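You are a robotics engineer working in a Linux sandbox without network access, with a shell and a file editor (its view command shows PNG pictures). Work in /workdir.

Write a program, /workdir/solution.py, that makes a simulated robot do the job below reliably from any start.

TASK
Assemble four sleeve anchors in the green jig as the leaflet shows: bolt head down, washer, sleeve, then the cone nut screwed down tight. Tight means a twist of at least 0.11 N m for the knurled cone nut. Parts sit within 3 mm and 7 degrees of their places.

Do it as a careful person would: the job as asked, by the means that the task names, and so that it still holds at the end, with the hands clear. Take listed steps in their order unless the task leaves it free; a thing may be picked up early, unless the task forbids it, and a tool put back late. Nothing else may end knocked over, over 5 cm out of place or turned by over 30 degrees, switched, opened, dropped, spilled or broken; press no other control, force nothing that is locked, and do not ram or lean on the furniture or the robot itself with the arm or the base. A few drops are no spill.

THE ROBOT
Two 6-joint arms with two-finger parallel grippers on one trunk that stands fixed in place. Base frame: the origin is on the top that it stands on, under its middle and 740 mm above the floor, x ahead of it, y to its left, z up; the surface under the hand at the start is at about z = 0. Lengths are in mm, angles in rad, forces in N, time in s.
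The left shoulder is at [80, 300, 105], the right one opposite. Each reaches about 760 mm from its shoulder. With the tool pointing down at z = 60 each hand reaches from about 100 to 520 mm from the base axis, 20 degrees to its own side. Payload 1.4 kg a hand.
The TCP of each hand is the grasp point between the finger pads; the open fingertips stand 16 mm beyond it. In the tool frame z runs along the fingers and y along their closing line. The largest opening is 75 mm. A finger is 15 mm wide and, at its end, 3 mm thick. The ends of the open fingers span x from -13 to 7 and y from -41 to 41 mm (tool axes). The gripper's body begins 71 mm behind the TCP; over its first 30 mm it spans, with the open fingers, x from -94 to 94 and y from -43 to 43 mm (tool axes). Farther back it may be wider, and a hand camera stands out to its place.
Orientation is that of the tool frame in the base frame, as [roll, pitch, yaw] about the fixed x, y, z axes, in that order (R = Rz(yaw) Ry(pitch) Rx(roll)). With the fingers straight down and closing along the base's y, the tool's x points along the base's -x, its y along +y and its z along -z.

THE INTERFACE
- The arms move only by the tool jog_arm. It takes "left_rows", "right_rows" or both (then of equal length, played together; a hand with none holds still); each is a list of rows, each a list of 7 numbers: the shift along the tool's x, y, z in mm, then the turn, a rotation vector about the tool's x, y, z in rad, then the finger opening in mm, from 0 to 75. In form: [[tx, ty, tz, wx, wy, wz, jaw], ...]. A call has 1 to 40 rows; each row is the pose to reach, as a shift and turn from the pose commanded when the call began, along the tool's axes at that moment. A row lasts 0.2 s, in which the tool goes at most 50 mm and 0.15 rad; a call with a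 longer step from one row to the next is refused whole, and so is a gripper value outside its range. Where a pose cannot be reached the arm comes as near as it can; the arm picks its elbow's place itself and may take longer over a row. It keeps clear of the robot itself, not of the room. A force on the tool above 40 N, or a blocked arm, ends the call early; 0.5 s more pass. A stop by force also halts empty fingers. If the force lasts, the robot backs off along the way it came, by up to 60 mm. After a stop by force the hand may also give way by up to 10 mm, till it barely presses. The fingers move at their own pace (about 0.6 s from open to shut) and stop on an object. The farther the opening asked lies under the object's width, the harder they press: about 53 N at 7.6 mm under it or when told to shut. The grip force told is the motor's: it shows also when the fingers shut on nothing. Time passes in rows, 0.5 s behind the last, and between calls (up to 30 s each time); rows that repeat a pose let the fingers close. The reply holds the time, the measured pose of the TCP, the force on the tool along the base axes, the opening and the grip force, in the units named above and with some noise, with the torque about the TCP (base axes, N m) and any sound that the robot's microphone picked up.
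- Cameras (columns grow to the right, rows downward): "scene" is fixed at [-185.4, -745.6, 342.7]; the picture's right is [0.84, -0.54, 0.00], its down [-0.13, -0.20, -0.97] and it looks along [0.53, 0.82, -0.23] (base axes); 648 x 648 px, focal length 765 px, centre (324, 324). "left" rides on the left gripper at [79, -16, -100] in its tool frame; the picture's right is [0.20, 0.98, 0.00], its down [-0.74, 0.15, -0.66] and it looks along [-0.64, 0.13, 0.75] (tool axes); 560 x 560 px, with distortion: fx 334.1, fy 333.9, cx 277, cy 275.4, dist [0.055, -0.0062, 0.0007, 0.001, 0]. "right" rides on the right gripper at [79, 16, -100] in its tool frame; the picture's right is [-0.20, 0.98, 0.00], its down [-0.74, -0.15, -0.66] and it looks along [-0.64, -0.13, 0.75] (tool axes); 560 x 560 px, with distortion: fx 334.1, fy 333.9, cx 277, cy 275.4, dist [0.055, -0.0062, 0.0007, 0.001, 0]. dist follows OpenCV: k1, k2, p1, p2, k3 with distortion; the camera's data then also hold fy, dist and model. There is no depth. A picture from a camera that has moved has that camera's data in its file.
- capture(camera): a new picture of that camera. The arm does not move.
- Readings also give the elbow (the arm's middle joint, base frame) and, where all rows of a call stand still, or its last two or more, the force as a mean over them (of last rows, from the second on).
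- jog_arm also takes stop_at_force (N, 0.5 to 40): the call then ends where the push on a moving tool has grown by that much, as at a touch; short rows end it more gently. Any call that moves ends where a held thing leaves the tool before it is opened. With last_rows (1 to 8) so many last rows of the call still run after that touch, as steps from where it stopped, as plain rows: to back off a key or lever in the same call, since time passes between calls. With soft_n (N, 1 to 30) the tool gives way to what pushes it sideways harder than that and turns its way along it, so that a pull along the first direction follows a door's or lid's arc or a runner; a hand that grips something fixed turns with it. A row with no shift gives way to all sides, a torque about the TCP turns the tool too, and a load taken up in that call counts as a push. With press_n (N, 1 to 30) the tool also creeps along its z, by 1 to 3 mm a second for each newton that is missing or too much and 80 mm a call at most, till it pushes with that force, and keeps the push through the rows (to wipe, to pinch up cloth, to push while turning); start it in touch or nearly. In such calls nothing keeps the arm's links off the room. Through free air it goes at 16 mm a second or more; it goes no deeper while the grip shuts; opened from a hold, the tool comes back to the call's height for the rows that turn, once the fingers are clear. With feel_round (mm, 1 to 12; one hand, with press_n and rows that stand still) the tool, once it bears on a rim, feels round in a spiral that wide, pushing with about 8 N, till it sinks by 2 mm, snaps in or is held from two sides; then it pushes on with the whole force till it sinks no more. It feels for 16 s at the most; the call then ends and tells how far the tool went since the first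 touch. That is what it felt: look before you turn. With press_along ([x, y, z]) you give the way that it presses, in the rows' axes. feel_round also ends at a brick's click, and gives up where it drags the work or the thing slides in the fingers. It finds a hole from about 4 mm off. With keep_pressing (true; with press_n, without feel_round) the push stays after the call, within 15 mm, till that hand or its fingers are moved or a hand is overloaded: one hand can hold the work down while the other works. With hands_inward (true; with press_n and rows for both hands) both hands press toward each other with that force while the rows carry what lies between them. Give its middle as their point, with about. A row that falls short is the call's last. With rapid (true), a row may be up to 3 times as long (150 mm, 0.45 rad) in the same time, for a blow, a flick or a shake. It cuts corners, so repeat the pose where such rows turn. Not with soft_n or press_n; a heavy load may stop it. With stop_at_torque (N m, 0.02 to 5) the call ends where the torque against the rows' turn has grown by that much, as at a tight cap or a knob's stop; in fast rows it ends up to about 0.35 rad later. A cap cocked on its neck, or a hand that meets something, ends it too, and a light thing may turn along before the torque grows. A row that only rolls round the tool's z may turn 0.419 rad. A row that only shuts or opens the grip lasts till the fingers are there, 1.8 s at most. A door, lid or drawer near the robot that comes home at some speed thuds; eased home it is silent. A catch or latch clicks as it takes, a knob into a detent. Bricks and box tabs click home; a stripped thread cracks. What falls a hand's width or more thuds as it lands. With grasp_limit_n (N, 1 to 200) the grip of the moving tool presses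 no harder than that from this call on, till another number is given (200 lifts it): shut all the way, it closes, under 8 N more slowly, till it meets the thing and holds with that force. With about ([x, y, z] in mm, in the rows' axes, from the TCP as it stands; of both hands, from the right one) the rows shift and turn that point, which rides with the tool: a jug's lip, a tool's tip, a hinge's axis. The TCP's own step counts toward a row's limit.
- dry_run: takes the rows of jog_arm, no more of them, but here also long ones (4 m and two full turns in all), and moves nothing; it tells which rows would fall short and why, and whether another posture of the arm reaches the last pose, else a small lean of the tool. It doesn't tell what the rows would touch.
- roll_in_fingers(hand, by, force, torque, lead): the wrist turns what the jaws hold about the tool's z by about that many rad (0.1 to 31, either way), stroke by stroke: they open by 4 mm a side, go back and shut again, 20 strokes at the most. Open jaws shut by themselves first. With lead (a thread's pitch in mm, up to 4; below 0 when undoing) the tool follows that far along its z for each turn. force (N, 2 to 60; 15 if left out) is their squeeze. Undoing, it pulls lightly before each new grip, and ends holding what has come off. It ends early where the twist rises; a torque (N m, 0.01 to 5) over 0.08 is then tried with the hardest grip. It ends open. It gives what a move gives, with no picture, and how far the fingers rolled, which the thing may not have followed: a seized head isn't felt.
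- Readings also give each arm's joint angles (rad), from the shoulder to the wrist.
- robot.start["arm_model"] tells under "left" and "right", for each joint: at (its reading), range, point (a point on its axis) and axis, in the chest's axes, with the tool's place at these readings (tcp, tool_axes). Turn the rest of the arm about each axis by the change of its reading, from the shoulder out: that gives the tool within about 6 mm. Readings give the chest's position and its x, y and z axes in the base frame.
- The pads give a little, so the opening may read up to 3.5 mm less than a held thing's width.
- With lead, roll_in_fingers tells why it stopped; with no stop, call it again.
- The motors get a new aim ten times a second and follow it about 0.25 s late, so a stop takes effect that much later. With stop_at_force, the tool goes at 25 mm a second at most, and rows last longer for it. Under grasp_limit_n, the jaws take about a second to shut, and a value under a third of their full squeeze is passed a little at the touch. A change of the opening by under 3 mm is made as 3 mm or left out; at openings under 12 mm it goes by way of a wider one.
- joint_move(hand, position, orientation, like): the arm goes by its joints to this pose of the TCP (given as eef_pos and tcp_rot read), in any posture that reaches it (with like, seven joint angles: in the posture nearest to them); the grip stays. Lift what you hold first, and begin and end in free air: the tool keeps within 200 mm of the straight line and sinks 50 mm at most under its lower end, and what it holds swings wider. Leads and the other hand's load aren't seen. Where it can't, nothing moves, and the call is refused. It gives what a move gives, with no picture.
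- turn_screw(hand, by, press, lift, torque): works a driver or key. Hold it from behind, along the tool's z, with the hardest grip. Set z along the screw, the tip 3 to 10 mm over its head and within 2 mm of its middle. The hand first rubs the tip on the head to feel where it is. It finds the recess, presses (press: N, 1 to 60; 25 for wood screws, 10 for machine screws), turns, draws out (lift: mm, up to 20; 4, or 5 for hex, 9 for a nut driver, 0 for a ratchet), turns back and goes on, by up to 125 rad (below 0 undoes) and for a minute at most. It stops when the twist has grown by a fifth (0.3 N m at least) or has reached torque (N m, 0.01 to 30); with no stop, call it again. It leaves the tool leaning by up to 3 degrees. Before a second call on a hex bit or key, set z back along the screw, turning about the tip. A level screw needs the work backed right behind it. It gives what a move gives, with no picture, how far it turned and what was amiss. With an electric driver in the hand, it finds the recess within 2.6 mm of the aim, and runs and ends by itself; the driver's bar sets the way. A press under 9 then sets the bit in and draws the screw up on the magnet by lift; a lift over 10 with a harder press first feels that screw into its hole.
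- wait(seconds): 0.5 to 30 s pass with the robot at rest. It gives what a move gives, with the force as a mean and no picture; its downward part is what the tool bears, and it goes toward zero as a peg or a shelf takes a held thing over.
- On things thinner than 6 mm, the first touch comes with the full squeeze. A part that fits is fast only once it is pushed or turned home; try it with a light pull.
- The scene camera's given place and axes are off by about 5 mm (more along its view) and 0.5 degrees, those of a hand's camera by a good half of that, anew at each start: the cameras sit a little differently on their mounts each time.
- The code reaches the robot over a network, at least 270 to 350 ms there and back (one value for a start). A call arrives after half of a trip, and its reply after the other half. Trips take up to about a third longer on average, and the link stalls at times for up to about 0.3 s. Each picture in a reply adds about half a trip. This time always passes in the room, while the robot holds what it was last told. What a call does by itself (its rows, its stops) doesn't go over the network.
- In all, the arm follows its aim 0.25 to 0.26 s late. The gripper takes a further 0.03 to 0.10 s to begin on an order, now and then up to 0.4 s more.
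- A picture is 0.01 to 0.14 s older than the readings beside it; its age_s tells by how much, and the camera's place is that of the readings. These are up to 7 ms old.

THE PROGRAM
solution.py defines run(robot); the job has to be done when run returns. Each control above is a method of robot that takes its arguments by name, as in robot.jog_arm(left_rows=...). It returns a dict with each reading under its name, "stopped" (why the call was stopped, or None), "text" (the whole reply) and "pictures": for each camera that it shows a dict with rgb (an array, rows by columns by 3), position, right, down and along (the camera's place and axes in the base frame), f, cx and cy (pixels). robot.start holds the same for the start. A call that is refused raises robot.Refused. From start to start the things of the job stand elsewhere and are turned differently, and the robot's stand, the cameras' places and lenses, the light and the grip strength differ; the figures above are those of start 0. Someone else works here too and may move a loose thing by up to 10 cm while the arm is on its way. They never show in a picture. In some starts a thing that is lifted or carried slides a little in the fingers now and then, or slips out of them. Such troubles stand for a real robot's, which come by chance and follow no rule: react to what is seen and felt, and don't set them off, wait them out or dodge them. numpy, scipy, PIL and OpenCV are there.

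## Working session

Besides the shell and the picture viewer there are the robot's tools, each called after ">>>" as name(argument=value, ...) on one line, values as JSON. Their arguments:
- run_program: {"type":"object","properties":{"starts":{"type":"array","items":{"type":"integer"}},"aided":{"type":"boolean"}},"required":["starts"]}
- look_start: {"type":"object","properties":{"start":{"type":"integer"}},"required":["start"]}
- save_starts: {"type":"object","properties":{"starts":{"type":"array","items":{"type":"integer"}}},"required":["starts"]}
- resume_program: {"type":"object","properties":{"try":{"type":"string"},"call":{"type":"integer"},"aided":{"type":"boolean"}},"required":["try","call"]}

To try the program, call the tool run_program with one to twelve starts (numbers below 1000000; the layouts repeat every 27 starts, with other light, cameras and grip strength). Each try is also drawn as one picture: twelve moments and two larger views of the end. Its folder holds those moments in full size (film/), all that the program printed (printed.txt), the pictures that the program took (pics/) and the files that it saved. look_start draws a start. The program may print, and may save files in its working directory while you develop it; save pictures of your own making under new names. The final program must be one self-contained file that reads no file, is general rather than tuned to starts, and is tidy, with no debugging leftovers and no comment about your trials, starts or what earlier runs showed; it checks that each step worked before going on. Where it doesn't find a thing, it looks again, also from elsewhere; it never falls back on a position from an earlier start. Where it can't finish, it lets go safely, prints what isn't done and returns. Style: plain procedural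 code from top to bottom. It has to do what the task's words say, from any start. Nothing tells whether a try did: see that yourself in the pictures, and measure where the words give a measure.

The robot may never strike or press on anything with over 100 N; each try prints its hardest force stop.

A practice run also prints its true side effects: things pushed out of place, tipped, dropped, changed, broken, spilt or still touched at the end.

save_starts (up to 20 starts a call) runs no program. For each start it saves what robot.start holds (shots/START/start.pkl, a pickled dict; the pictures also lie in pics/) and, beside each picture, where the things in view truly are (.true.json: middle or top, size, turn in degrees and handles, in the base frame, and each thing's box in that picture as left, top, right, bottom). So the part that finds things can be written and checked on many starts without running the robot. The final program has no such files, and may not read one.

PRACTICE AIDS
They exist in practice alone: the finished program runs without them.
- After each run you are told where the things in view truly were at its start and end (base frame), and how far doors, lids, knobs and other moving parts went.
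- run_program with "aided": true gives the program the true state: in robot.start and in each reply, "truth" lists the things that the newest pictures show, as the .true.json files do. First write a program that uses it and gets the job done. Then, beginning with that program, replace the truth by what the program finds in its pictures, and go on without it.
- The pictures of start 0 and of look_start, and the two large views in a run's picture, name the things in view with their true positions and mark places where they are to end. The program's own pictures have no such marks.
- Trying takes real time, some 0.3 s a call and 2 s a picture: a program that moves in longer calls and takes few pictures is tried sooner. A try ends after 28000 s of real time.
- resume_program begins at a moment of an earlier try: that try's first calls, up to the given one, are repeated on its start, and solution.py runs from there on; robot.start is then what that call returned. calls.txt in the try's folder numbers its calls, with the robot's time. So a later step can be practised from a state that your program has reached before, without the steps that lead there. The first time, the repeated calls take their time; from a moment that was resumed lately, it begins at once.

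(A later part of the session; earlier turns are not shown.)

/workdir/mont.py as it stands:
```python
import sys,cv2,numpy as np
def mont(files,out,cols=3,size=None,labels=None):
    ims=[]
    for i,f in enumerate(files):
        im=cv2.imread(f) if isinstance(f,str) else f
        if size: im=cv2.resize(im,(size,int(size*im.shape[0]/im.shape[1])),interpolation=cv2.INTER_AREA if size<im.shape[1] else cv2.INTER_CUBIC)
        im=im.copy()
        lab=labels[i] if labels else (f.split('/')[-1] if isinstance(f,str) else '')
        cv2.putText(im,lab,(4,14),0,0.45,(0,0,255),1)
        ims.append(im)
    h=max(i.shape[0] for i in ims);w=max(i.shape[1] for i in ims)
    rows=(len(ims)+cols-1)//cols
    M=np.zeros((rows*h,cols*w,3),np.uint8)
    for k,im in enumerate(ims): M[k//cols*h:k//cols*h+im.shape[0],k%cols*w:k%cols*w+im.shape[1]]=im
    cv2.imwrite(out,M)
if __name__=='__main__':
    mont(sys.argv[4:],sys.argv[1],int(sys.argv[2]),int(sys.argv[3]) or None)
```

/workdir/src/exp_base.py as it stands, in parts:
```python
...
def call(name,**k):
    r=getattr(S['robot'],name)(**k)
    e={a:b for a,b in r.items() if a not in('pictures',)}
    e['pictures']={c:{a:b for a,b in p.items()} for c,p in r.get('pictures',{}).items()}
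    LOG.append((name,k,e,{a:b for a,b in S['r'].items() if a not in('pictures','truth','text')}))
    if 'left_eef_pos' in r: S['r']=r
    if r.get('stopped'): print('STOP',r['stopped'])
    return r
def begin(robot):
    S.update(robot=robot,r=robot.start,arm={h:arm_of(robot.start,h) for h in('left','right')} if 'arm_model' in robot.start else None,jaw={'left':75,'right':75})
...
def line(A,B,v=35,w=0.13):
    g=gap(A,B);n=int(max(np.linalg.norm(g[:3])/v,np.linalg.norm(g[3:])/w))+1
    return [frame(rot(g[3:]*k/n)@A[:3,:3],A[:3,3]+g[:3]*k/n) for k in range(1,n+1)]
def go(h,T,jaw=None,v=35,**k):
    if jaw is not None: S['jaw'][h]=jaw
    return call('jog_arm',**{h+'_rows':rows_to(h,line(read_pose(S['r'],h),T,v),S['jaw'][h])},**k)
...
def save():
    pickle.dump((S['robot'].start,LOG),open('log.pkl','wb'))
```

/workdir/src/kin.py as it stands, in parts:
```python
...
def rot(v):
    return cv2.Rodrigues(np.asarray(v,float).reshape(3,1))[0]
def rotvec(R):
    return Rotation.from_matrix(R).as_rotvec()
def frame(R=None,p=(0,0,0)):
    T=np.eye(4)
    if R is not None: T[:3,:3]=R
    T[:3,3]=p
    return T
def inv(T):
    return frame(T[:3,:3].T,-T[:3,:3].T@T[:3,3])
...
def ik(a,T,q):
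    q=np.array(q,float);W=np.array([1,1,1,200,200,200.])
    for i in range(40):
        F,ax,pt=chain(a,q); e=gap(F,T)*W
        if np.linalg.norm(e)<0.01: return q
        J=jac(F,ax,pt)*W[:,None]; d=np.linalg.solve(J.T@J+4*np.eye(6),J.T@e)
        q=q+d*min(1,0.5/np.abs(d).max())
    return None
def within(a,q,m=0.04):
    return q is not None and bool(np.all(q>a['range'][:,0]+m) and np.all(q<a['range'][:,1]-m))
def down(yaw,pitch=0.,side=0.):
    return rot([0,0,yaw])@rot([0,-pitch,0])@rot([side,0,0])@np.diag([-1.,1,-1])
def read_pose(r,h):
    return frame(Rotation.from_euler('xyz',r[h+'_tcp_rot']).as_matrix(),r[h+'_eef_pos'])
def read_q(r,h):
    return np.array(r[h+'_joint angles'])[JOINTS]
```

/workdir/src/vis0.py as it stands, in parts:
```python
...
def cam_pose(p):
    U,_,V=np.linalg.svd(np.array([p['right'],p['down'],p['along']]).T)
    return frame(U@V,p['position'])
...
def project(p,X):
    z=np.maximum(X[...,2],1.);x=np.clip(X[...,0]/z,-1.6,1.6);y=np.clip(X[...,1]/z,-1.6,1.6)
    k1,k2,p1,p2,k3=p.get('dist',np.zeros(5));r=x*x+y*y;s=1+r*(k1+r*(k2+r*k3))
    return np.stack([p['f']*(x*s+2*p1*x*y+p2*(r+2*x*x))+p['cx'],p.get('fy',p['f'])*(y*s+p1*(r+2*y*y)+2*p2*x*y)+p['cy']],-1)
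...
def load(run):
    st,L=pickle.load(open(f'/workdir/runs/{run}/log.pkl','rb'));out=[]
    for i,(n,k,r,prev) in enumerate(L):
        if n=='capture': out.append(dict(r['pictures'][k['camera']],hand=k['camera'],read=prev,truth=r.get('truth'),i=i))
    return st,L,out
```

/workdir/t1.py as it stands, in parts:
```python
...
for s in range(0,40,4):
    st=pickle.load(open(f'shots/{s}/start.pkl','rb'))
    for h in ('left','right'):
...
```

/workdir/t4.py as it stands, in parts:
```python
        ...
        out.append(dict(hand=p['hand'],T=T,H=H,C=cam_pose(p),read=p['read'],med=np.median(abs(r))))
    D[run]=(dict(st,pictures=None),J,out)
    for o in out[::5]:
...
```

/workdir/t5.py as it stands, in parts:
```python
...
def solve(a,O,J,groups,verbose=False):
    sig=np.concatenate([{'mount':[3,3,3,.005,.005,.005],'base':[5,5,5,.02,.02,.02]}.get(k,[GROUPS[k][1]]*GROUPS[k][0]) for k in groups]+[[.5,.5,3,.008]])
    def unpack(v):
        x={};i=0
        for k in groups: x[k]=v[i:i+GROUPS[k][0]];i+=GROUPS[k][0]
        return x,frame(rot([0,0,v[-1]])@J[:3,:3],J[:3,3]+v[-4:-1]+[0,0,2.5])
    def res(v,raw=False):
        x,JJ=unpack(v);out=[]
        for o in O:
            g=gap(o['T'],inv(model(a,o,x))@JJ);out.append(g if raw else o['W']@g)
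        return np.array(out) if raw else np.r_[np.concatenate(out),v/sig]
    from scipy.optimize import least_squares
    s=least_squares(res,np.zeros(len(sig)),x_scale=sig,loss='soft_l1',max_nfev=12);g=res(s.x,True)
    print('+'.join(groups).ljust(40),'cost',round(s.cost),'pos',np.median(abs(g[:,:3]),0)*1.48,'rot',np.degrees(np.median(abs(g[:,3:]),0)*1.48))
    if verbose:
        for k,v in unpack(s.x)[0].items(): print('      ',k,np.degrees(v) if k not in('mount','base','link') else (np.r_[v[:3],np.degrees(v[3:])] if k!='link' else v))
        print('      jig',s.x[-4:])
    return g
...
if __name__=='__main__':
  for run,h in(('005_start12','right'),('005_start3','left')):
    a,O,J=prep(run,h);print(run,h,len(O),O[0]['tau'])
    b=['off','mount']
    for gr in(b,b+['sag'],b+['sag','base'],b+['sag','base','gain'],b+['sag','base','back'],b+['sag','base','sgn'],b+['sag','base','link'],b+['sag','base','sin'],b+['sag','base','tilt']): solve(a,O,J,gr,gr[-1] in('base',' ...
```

```bash
cd /workdir; python3 - <<'E'
s=open('t5.py').read()
a=s.index("    from scipy.optimize");b=s.index("    print('+'.join")
s=s[:a]+'''    class s: pass
    v=np.zeros(len(sig));n=6*len(O)
    for it in range(8):
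        r=res(v)
        if it in(0,1,3): Jm=np.array([(res(v+np.eye(len(v))[k]*sig*1e-3)-r)*1e3 for k in range(len(v))]).T
        w=np.ones(len(r))
        if it>1: w[:n]=np.repeat(1/(1+(r[:n].reshape(-1,6)**2).sum(1)/25),6)
        H=Jm.T@(Jm*w[:,None]);v=v-sig*np.linalg.solve(H,Jm.T@(w*r))
    r=res(v);s.x=v;s.cost=(25*np.log(1+(r[:n].reshape(-1,6)**2).sum(1)/25)).sum()+(r[n:]**2).sum();g=res(s.x,True)
'''+s[b:]
s=s.replace("(('005_start12','right'),('005_start3','left'))","[(r,h) for r in D for h in('left','right')]").replace("gr[-1] in('base','back','sgn')","gr[-1] in('sgn',)").replace("in(b,b+['sag'],","in(b+['base'],b+['sag'],")
open('t5.py','w').write(s)
E
time python3 t5.py
```

```text
005_start2 left 36 [ 0.    5.22  5.17  0.18  0.13 -0.  ]
off+mount+base                           cost 607 pos [0.63 0.38 0.62] rot [0.17 0.18 0.19]
off+mount+sag                            cost 1009 pos [1.   0.76 0.42] rot [0.36 0.36 0.23]
off+mount+sag+base                       cost 475 pos [0.57 0.38 0.38] rot [0.19 0.15 0.22]
off+mount+sag+base+gain                  cost 422 pos [0.44 0.32 0.42] rot [0.2  0.12 0.19]
off+mount+sag+base+back                  cost 413 pos [0.41 0.34 0.31] rot [0.19 0.15 0.16]
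off+mount+sag+base+sgn                   cost 354 pos [0.42 0.28 0.39] rot [0.19 0.11 0.17]
       off [-0.45 -0.2   0.41  0.15 -0.28 -0.97]
       mount [-1.74 -0.13 -2.55 -0.42  0.01  0.07]
       sag [0.   0.08 0.01 0.27 0.54 0.14]
       base [ 1.23 -1.92 -2.57  0.07 -1.26  0.07]
       sgn [0.   0.28 0.02 0.12 0.01 0.34]
      jig [-0.01  0.02  0.93 -0.  ]
off+mount+sag+base+link                  cost 463 pos [0.52 0.4  0.46] rot [0.23 0.15 0.21]
off+mount+sag+base+sin                   cost 401 pos [0.45 0.42 0.34] rot [0.21 0.12 0.17]
off+mount+sag+base+tilt                  cost 432 pos [0.4  0.34 0.45] rot [0.26 0.16 0.18]
005_start2 right 33 [ 0.    7.5   5.59  0.52 -0.23  0.01]
off+mount+base                           cost 530 pos [0.53 0.48 0.46] rot [0.21 0.16 0.13]
off+mount+sag                            cost 652 pos [0.59 0.63 0.59] rot [0.31 0.21 0.21]
off+mount+sag+base                       cost 501 pos [0.61 0.49 0.46] rot [0.22 0.19 0.14]
off+mount+sag+base+gain                  cost 489 pos [0.55 0.55 0.44] rot [0.23 0.19 0.15]
off+mount+sag+base+back                  cost 396 pos [0.43 0.39 0.41] rot [0.21 0.19 0.12]
off+mount+sag+base+sgn                   cost 470 pos [0.63 0.42 0.37] rot [0.25 0.2  0.16]
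       off [-0.21  0.61  0.82  1.45  0.07  0.84]
       mount [ 0.56 -2.51 -3.72  0.05  0.06  0.04]
       sag [ 0.    0.01 -0.13  0.53 -0.79  0.1 ]
       base [ 9.64 -1.34 -0.85 -0.03 -0.72 -0.03]
       sgn [0.   0.02 0.03 0.88 0.31 0.26]
      jig [-0.1   0.01  0.31 -0.01]
off+mount+sag+base+link                  cost 498 pos [0.57 0.45 0.44] rot [0.23 0.19 0.15]
off+mount+sag+base+sin                   cost 475 pos [0.6  0.45 0.47] rot [0.22 0.17 0.13]
off+mount+sag+base+tilt                  cost 427 pos [0.51 0.42 0.51] rot [0.19 0.15 0.14]
005_start12 left 33 [ 0.    6.36  5.19  0.2   0.13 -0.  ]
off+mount+base                           cost 496 pos [0.7  0.3  0.48] rot [0.1  0.23 0.23]
off+mount+sag                            cost 820 pos [0.76 0.71 0.5 ] rot [0.4  0.43 0.24]
off+mount+sag+base                       cost 436 pos [0.56 0.35 0.31] rot [0.1  0.14 0.14]
off+mount+sag+base+gain                  cost 421 pos [0.54 0.38 0.24] rot [0.11 0.18 0.16]
off+mount+sag+base+back                  cost 349 pos [0.52 0.28 0.29] rot [0.12 0.14 0.15]
off+mount+sag+base+sgn                   cost 395 pos [0.59 0.24 0.37] rot [0.1  0.17 0.16]
       off [-0.9   0.18  0.25  1.72 -1.87 -1.42]
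       mount [ 2.51 -1.24 -0.09 -0.18 -0.12 -0.09]
       sag [ 0.    0.06  0.    0.28 -0.2   0.23]
       base [ 6.   -0.75 -2.71  0.07 -1.19  0.14]
       sgn [0.   0.01 0.01 0.21 0.26 0.57]
      jig [-0.06  0.01  0.98  0.  ]
off+mount+sag+base+link                  cost 429 pos [0.53 0.31 0.32] rot [0.12 0.15 0.13]
off+mount+sag+base+sin                   cost 410 pos [0.58 0.33 0.28] rot [0.11 0.16 0.17]
off+mount+sag+base+tilt                  cost 408 pos [0.56 0.32 0.44] rot [0.16 0.19 0.13]
005_start12 right 39 [ 0.    8.28  5.22  0.35 -0.09  0.01]
off+mount+base                           cost 571 pos [0.56 0.39 0.43] rot [0.14 0.22 0.13]
off+mount+sag                            cost 1073 pos [0.62 0.76 0.67] rot [0.55 0.35 0.19]
off+mount+sag+base                       cost 536 pos [0.57 0.31 0.33] rot [0.16 0.2  0.11]
off+mount+sag+base+gain                  cost 505 pos [0.57 0.35 0.34] rot [0.13 0.19 0.12]
off+mount+sag+base+back                  cost 450 pos [0.43 0.32 0.34] rot [0.14 0.2  0.1 ]
off+mount+sag+base+sgn                   cost 508 pos [0.58 0.36 0.44] rot [0.14 0.17 0.11]
       off [ 0.88  0.13  0.36 -1.91  1.18 -4.65]
       mount [-0.15  3.98  1.02  0.08 -0.07 -0.22]
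       sag [ 0.    0.04 -0.06  0.31  0.28  0.43]
       base [-4.44  1.1  -0.44 -0.51 -1.22  0.14]
       sgn [0.   0.01 0.01 0.15 0.09 1.07]
      jig [ 0.04 -0.01  0.16  0.  ]
off+mount+sag+base+link                  cost 529 pos [0.54 0.37 0.34] rot [0.14 0.19 0.12]
off+mount+sag+base+sin                   cost 486 pos [0.54 0.32 0.38] rot [0.14 0.17 0.11]
off+mount+sag+base+tilt                  cost 506 pos [0.57 0.37 0.41] rot [0.17 0.19 0.11]
005_start3 left 37 [ 0.    4.89  5.49  0.42  0.14 -0.  ]
off+mount+base                           cost 493 pos [0.64 0.27 0.35] rot [0.18 0.24 0.15]
off+mount+sag                            cost 779 pos [0.8  0.43 0.4 ] rot [0.27 0.26 0.17]
off+mount+sag+base                       cost 426 pos [0.58 0.27 0.26] rot [0.2  0.19 0.12]
off+mount+sag+base+gain                  cost 413 pos [0.59 0.28 0.23] rot [0.19 0.18 0.13]
off+mount+sag+base+back                  cost 394 pos [0.53 0.29 0.27] rot [0.21 0.2  0.13]
off+mount+sag+base+sgn                   cost 398 pos [0.47 0.31 0.29] rot [0.18 0.18 0.13]
       off [ 0.55 -0.49  0.64 -0.23  1.72 -2.24]
       mount [-2.13 -1.3  -1.34 -0.28  0.18  0.23]
       sag [ 0.    0.08 -0.    0.34  0.16  0.28]
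       base [ 2.98 -4.87 -1.55  0.07 -0.99 -0.09]
       sgn [ 0.   -0.02  0.03  0.16  0.16  0.7 ]
      jig [-0.03  0.05  0.56  0.  ]
off+mount+sag+base+link                  cost 420 pos [0.6  0.3  0.32] rot [0.19 0.18 0.13]
off+mount+sag+base+sin                   cost 406 pos [0.55 0.3  0.24] rot [0.18 0.18 0.13]
off+mount+sag+base+tilt                  cost 399 pos [0.51 0.33 0.26] rot [0.17 0.18 0.1 ]
005_start3 right 39 [ 0.    2.38  5.65  0.67 -0.   -0.01]
off+mount+base                           cost 447 pos [0.45 0.27 0.54] rot [0.28 0.18 0.15]
off+mount+sag                            cost 672 pos [0.59 0.48 0.53] rot [0.39 0.28 0.24]
off+mount+sag+base                       cost 420 pos [0.42 0.34 0.39] rot [0.25 0.17 0.14]
off+mount+sag+base+gain                  cost 387 pos [0.4  0.26 0.33] rot [0.26 0.16 0.1 ]
off+mount+sag+base+back                  cost 340 pos [0.36 0.29 0.39] rot [0.19 0.2  0.12]
off+mount+sag+base+sgn                   cost 334 pos [0.37 0.3  0.25] rot [0.25 0.17 0.12]
       off [-0.61 -0.41  0.93  0.88 -0.86 -2.9 ]
       mount [-2.15  0.15 -1.24 -0.25  0.02  0.  ]
       sag [ 0.    0.04 -0.08  0.3  -0.2   0.23]
       base [ 4.58  3.53 -1.64 -0.09 -0.7  -0.1 ]
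       sgn [0.   0.21 0.04 0.15 0.17 0.57]
      jig [-0.05 -0.04  0.59 -0.  ]
off+mount+sag+base+link                  cost 394 pos [0.32 0.25 0.59] rot [0.22 0.18 0.16]
off+mount+sag+base+sin                   cost 386 pos [0.45 0.31 0.4 ] rot [0.22 0.16 0.12]
off+mount+sag+base+tilt                  cost 384 pos [0.34 0.28 0.54] rot [0.22 0.17 0.14]
real	0m51.349s
user	0m52.329s
sys	0m0.098s
```

```bash
cd /workdir
cat > src/e3.py <<'E'
def look_at(h,eye,at,up):
    sg=1 if h=='left' else -1
    M=frame(np.array([[.204*sg,.979,0],[-.739,.153*sg,-.657],[-.643,.134*sg,.754]]).T,[78.6,-16.4*sg,-100.4])
    z=np.array(at,float)-eye;z/=np.linalg.norm(z);x=np.cross(up,z);x/=np.linalg.norm(x)
    return frame(np.array([x,np.cross(z,x),z]).T,eye)@inv(M)
def line_ok(h,T,zmin):
    a=S['arm'][h];q=read_q(S['r'],h)
    for X in line(read_pose(S['r'],h),T):
        q=ik(a,X,q)
        if not within(a,q): return False
        for P in ([-94,43,-71],[-94,-43,-71],[94,0,-90],[0,41,16],[0,-41,16],[-120,0,-170]):
            w=X[:3,:3]@P+X[:3,3]
            if w[2]<zmin: return False
            if w[0]>365+w[2]*0.35 and -190<w[1]<330: return False
            if np.hypot(w[0],w[1])<110: return False
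    return True
def views(h,c,n,zmin,rng,dmax):
    sg=1 if h=='left' else -1
    for it in range(40000):
        b=np.arctan2(c[1]-sg*300,c[0]-60)
        R=rot([0,0,b])@rot([0,-rng.uniform(-0.7,0.7),0])@rot([rng.uniform(-.3,.3),0,0])@down(rng.uniform(-1.7,1.7))
        p=np.r_[c[:2]+rng.uniform(-150,150,2),rng.uniform(60,220)]
        T=frame(R,p); Cm=T@frame(np.array([[.204*sg,.979,0],[-.739,.153*sg,-.657],[-.643,.134*sg,.754]]).T,[78.6,-16.4*sg,-100.4])
        x=inv(Cm)@np.r_[c,1]; u=x[:2]/x[2]*334+277
        if x[2]<100 or x[2]>dmax or not(180<u[0]<380 and 90<u[1]<220): continue
        if not line_ok(h,T,zmin): continue
        go(h,T); call('capture',camera=h); n-=1
        if n==0: break
def run(robot):
    begin(robot); rng=np.random.default_rng(1)
    go('left',frame(down(0),[250,280,160]));go('right',frame(down(0),[250,-280,160]))
    for jaw in(75,60,45,30,18,12,0,75):
        call('jog_arm',left_rows=[[0,0,0,0,0,0,jaw]]*3,right_rows=[[0,0,0,0,0,0,jaw]]*3);call('wait',seconds=0.5)
        call('capture',camera='left');call('capture',camera='right')
    views('left',np.array([270,280,30.]),14,108,rng,240)
    views('right',np.array([260,-220,20.]),10,85,rng,260)
    views('right',np.array([186,-218,9.]),6,45,rng,170)
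    views('right',np.array([227,-384,9.]),4,45,rng,170)
    go('right',frame(down(0),[250,-280,160]));go('left',frame(down(0),[250,280,160]))
    for ry,jaw in((0,30),(0.8,30),(1.57,30),(1.57,75),(2.3,30)):
        go('right',frame(down(ry),[200,-110,140]),jaw=jaw)
        if ry==0: go('left',frame(down(-1.57,0.6),[200,130,190]))
        go('left',frame(down(-1.57,0.8),[200,70,190]))
        call('capture',camera='left');call('capture',camera='right')
    go('right',frame(down(0),[200,-110,140]),jaw=30)
    go('left',frame(down(-1.57,0.8),[200,10,165]));call('capture',camera='left')
    save()
E
cat src/kin.py src/exp_base.py src/e3.py > solution.py
```

```text
(no output)
```

>>> run_program(starts=[12], aided=true)

```text
start 12: the program ran to its end; ended at 183 s after 128 calls; force stops 0; side effects: none; picture: runs/006_start12/film.png
truly, at the start (base frame, mm): anchor jig middle [193.0, 25.0, 14.0], turned 177.0 degrees; hex bolt middle [297.0, 369.0, 52.0], turned -86.0 degrees; broad washer middle [233.0, 364.0, 23.0], turned -86.0 degrees; anchor sleeve middle [159.0, -152.0, 9.0], turned -90.0 degrees; hex bolt middle [301.0, 312.0, 52.0], turned -86.0 degrees; broad washer middle [237.0, 307.0, 23.0], turned -86.0 degrees; anchor sleeve middle [227.0, -384.0, 9.0], turned 0.0 degrees; hex bolt middle [305.0, 255.0, 52.0], turned -86.0 degrees; broad washer middle [241.0, 251.0, 23.0], turned -86.0 degrees; anchor sleeve middle [366.0, -267.0, 9.0], turned -90.0 degrees; hex bolt middle [310.0, 199.0, 52.0], turned -86.0 degrees; broad washer middle [246.0, 194.0, 23.0], turned -86.0 degrees; anchor sleeve middle [338.0, -157.0, 29.0], turned -65.0 degrees; knurled cone nut middle [249.0, -135.0, 22.0], turned -173.0 degrees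; knurled cone nut middle [186.0, -218.0, 9.0], turned -90.0 degrees; knurled cone nut middle [336.0, -211.0, 10.0], turned -159.0 degrees
truly, at the end (base frame, mm): anchor jig middle [193.0, 25.0, 14.0], turned 177.0 degrees; hex bolt middle [297.0, 369.0, 52.0], turned -86.0 degrees; broad washer middle [233.0, 364.0, 23.0], turned -86.0 degrees; anchor sleeve middle [159.0, -152.0, 9.0], turned -90.0 degrees; hex bolt middle [301.0, 312.0, 52.0], turned -86.0 degrees; broad washer middle [237.0, 307.0, 23.0], turned -86.0 degrees; anchor sleeve middle [227.0, -384.0, 9.0], turned 0.0 degrees; hex bolt middle [305.0, 255.0, 52.0], turned -86.0 degrees; broad washer middle [241.0, 251.0, 23.0], turned -86.0 degrees; anchor sleeve middle [366.0, -267.0, 9.0], turned -90.0 degrees; hex bolt middle [310.0, 199.0, 52.0], turned -86.0 degrees; broad washer middle [246.0, 194.0, 23.0], turned -86.0 degrees; anchor sleeve middle [338.0, -157.0, 29.0], turned -65.0 degrees; knurled cone nut middle [249.0, -135.0, 22.0], turned -173.0 degrees; knurled cone nut middle [186.0, -218.0, 9.0], turned -90.0 degrees; knurled cone nut middle [336.0, -211.0, 10.0], turned -159.0 degrees
```

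```bash
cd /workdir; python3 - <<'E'
from src.vis0 import *
from mont import mont
st,L,P=load('006_start12');print(len(P))
k=[19,24,32,41,43,47,50,54,56]
mont([P[i]['rgb'][...,::-1] for i in k],'v/m1.png',3,labels=[str(i) for i in k])
E
```

```text
61
```

View /workdir/v/m1.png

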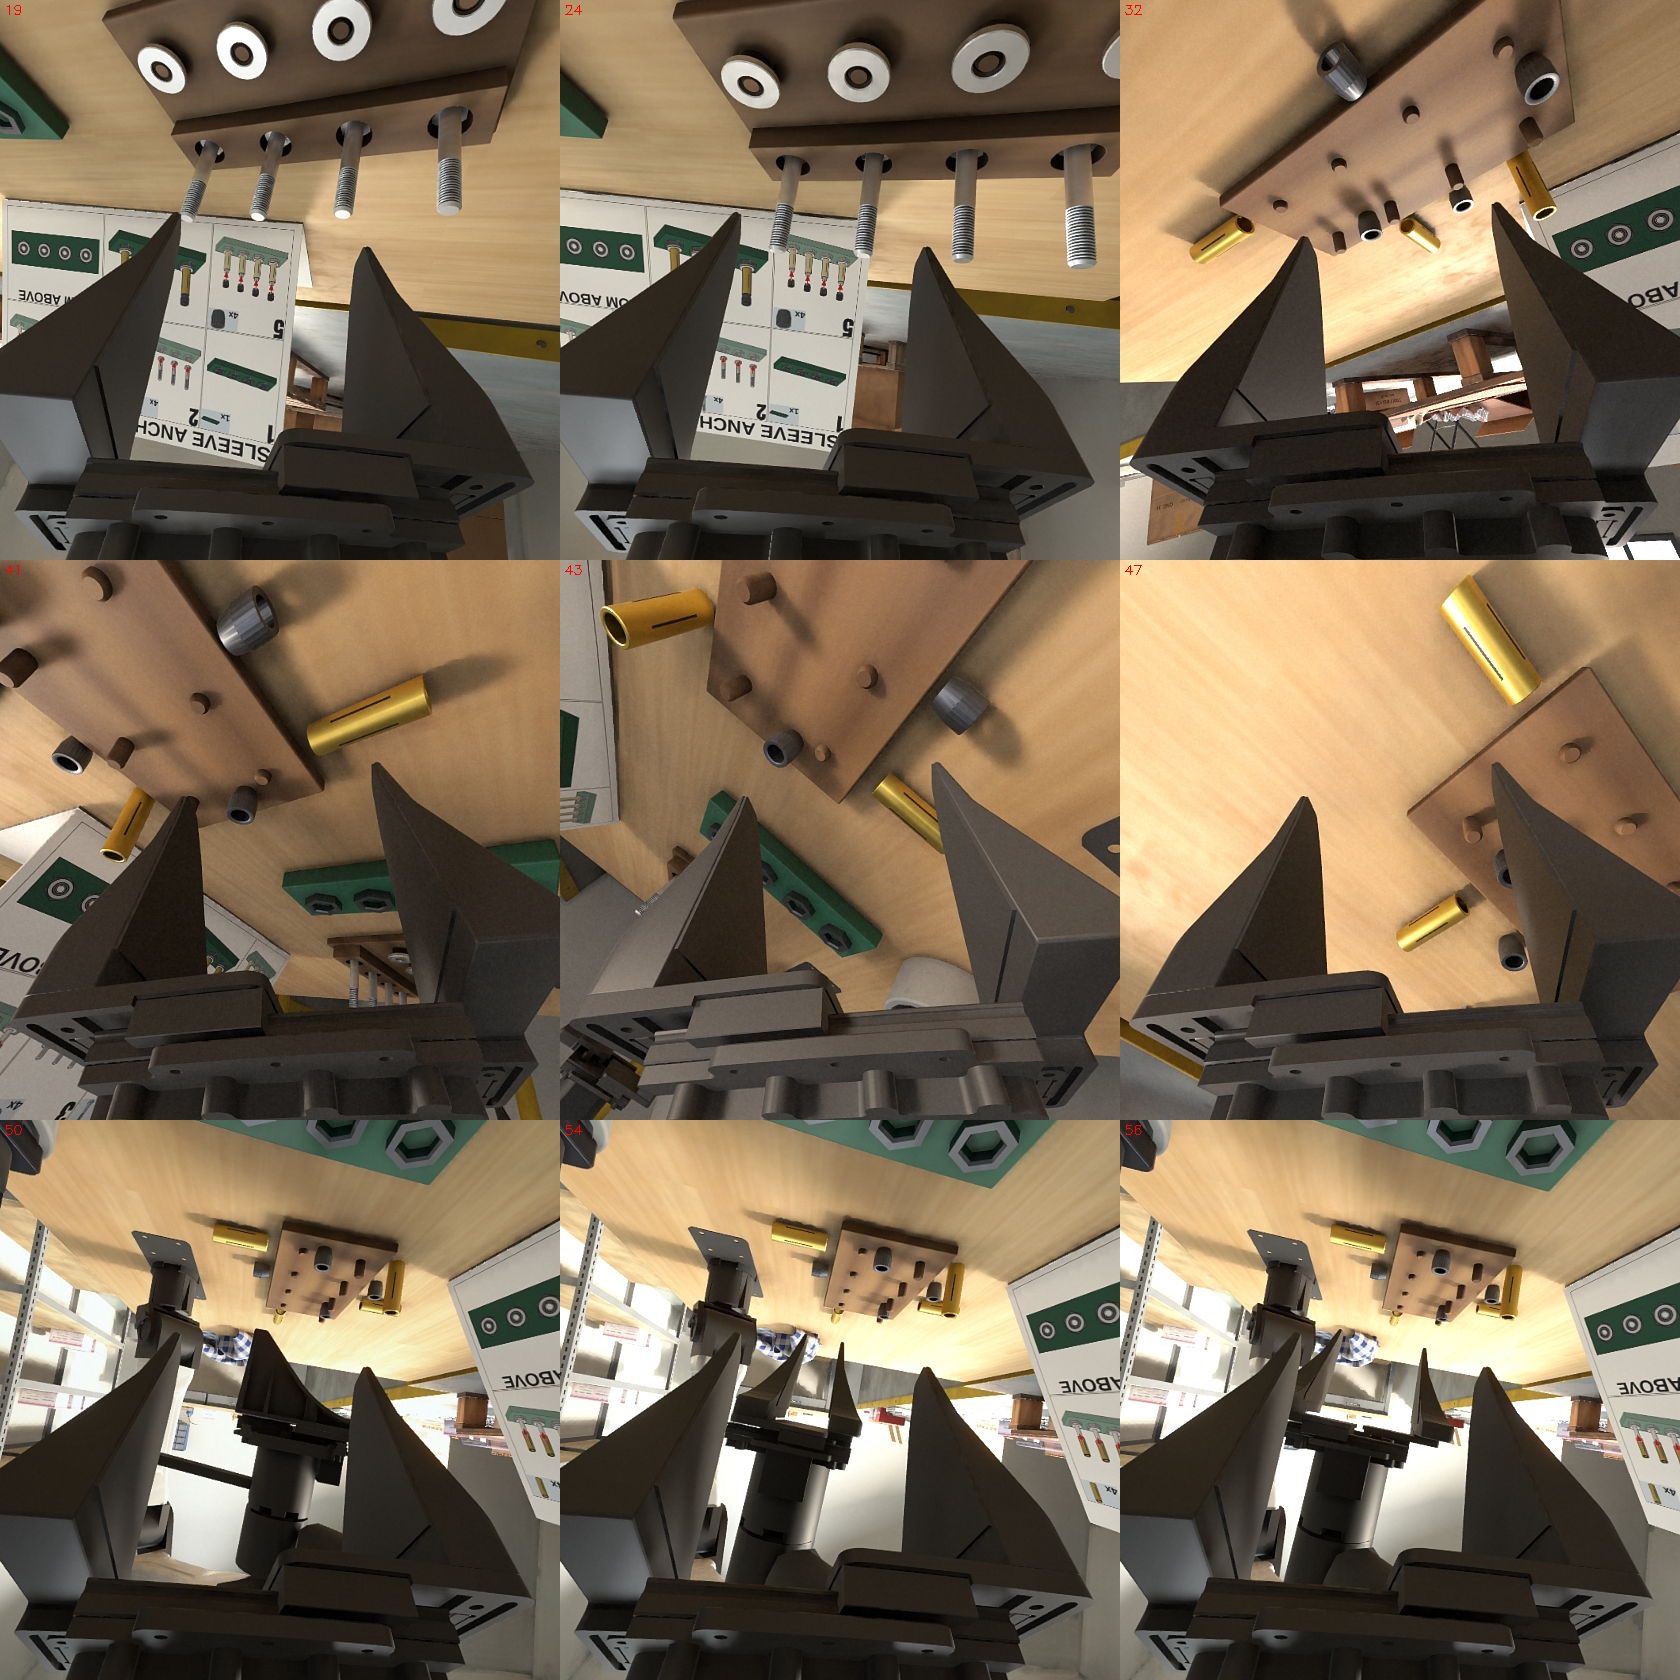

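```bash
cd /workdir; python3 - <<'E'
from src.vis0 import *
from mont import mont
st,L,P=load('006_start12')
def cr(i,x,y,s): return cv2.resize(P[i]['rgb'][max(y-s,0):y+s,max(x-s,0):x+s,::-1],None,fx=210/s,fy=210/s,interpolation=cv2.INTER_CUBIC)
mont([cr(41,247,60,50),cr(43,400,145,42),cr(32,222,70,42),cr(32,420,75,42),cr(41,368,155,70),cr(43,100,70,70),cr(47,372,80,70),cr(24,420,130,105),cr(60,280,290,105),cr(52,290,300,105),cr(54,240,290,105),cr(58,240,290,105)],'v/m1.png',4)
E
```

```text
(no output)
```

View /workdir/v/m1.png

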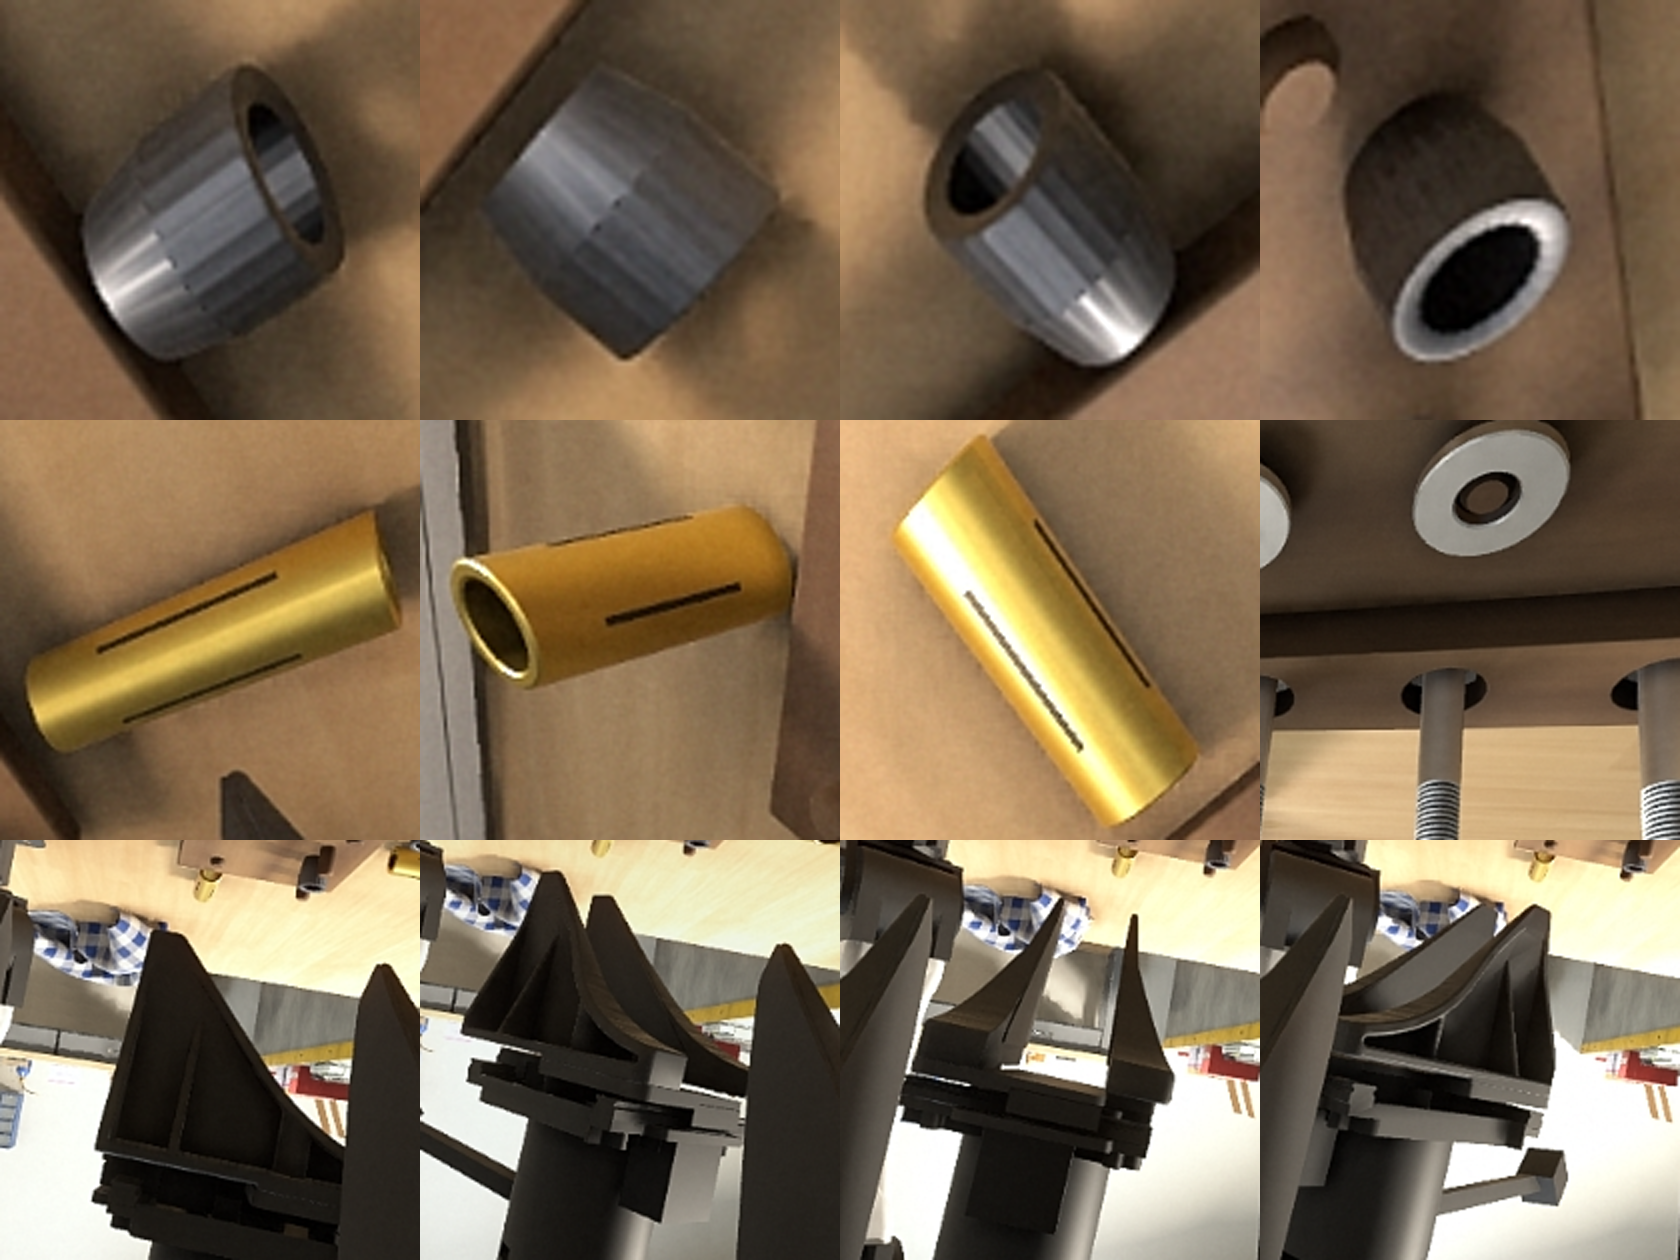

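```bash
cd /workdir; python3 - <<'E'
from src.vis0 import *
from mont import mont
st,L,P=load('006_start12')
def cr(i,x0,y0,x1,y1,z=4):
    im=(np.sqrt(P[i]['rgb'][y0:y1,x0:x1,::-1]/255.)*255).astype(np.uint8)
    im=cv2.resize(im,None,fx=z,fy=z,interpolation=cv2.INTER_CUBIC)
    for x in range(x0,x1,20): cv2.putText(im,str(x),((x-x0)*z,im.shape[0]-3),0,.4,(255,0,0));cv2.line(im,((x-x0)*z,im.shape[0]-20),((x-x0)*z,im.shape[0]-12),(255,0,0))
    for y in range(y0,y1,20): cv2.putText(im,str(y),(10,(y-y0)*z+4),0,.4,(255,0,0));cv2.line(im,(0,(y-y0)*z),(8,(y-y0)*z),(255,0,0))
    return im
mont([cr(1,120,190,440,340,2*2),cr(7,120,190,440,340),cr(13,120,190,440,340)],'v/m1.png',1)
print([P[i]['read']['right_opening'] for i in range(1,16,2)])
d=[]
for p in P:
    h=p['hand'];d.append(np.r_[(inv(read_pose(p['read'],h))@cam_pose(p))[:3,3],h=='left'])
d=np.array(d);print(d[d[:,3]>0].mean(0),d[d[:,3]>0].std(0),d[d[:,3]==0].mean(0),d[d[:,3]==0].std(0))
M={'left':[],'right':[]}
for s in range(40):
    t=pickle.load(open(f'shots/{s}/start.pkl','rb'))
    for h in M: T=inv(read_pose(t,h))@cam_pose(t['pictures'][h]);M[h].append(np.r_[T[:3,3],rotvec(T[:3,:3])])
np.set_printoptions(precision=4)
for h in M: print(h,np.mean(M[h],0),np.std(M[h],0))
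E
```

```text
[75.0, 60.0, 45.0, 30.1, 17.9, 12.0, 0.0, 75.0]
[  78.62  -16.37 -100.39    1.  ] [0.23 0.23 0.29 0.  ] [ 79.23  16.75 -99.21   0.  ] [0.39 0.51 0.17 0.  ]
left [  78.6691  -16.3223 -100.4865   -0.5992   -0.4879    1.3038] [0.4082 0.2989 0.455  0.001  0.0009 0.0011]
right [ 78.7152  16.4656 -99.8483  -0.5144  -0.6326   1.6897] [0.5341 0.5529 0.1883 0.001  0.0012 0.001 ]
```

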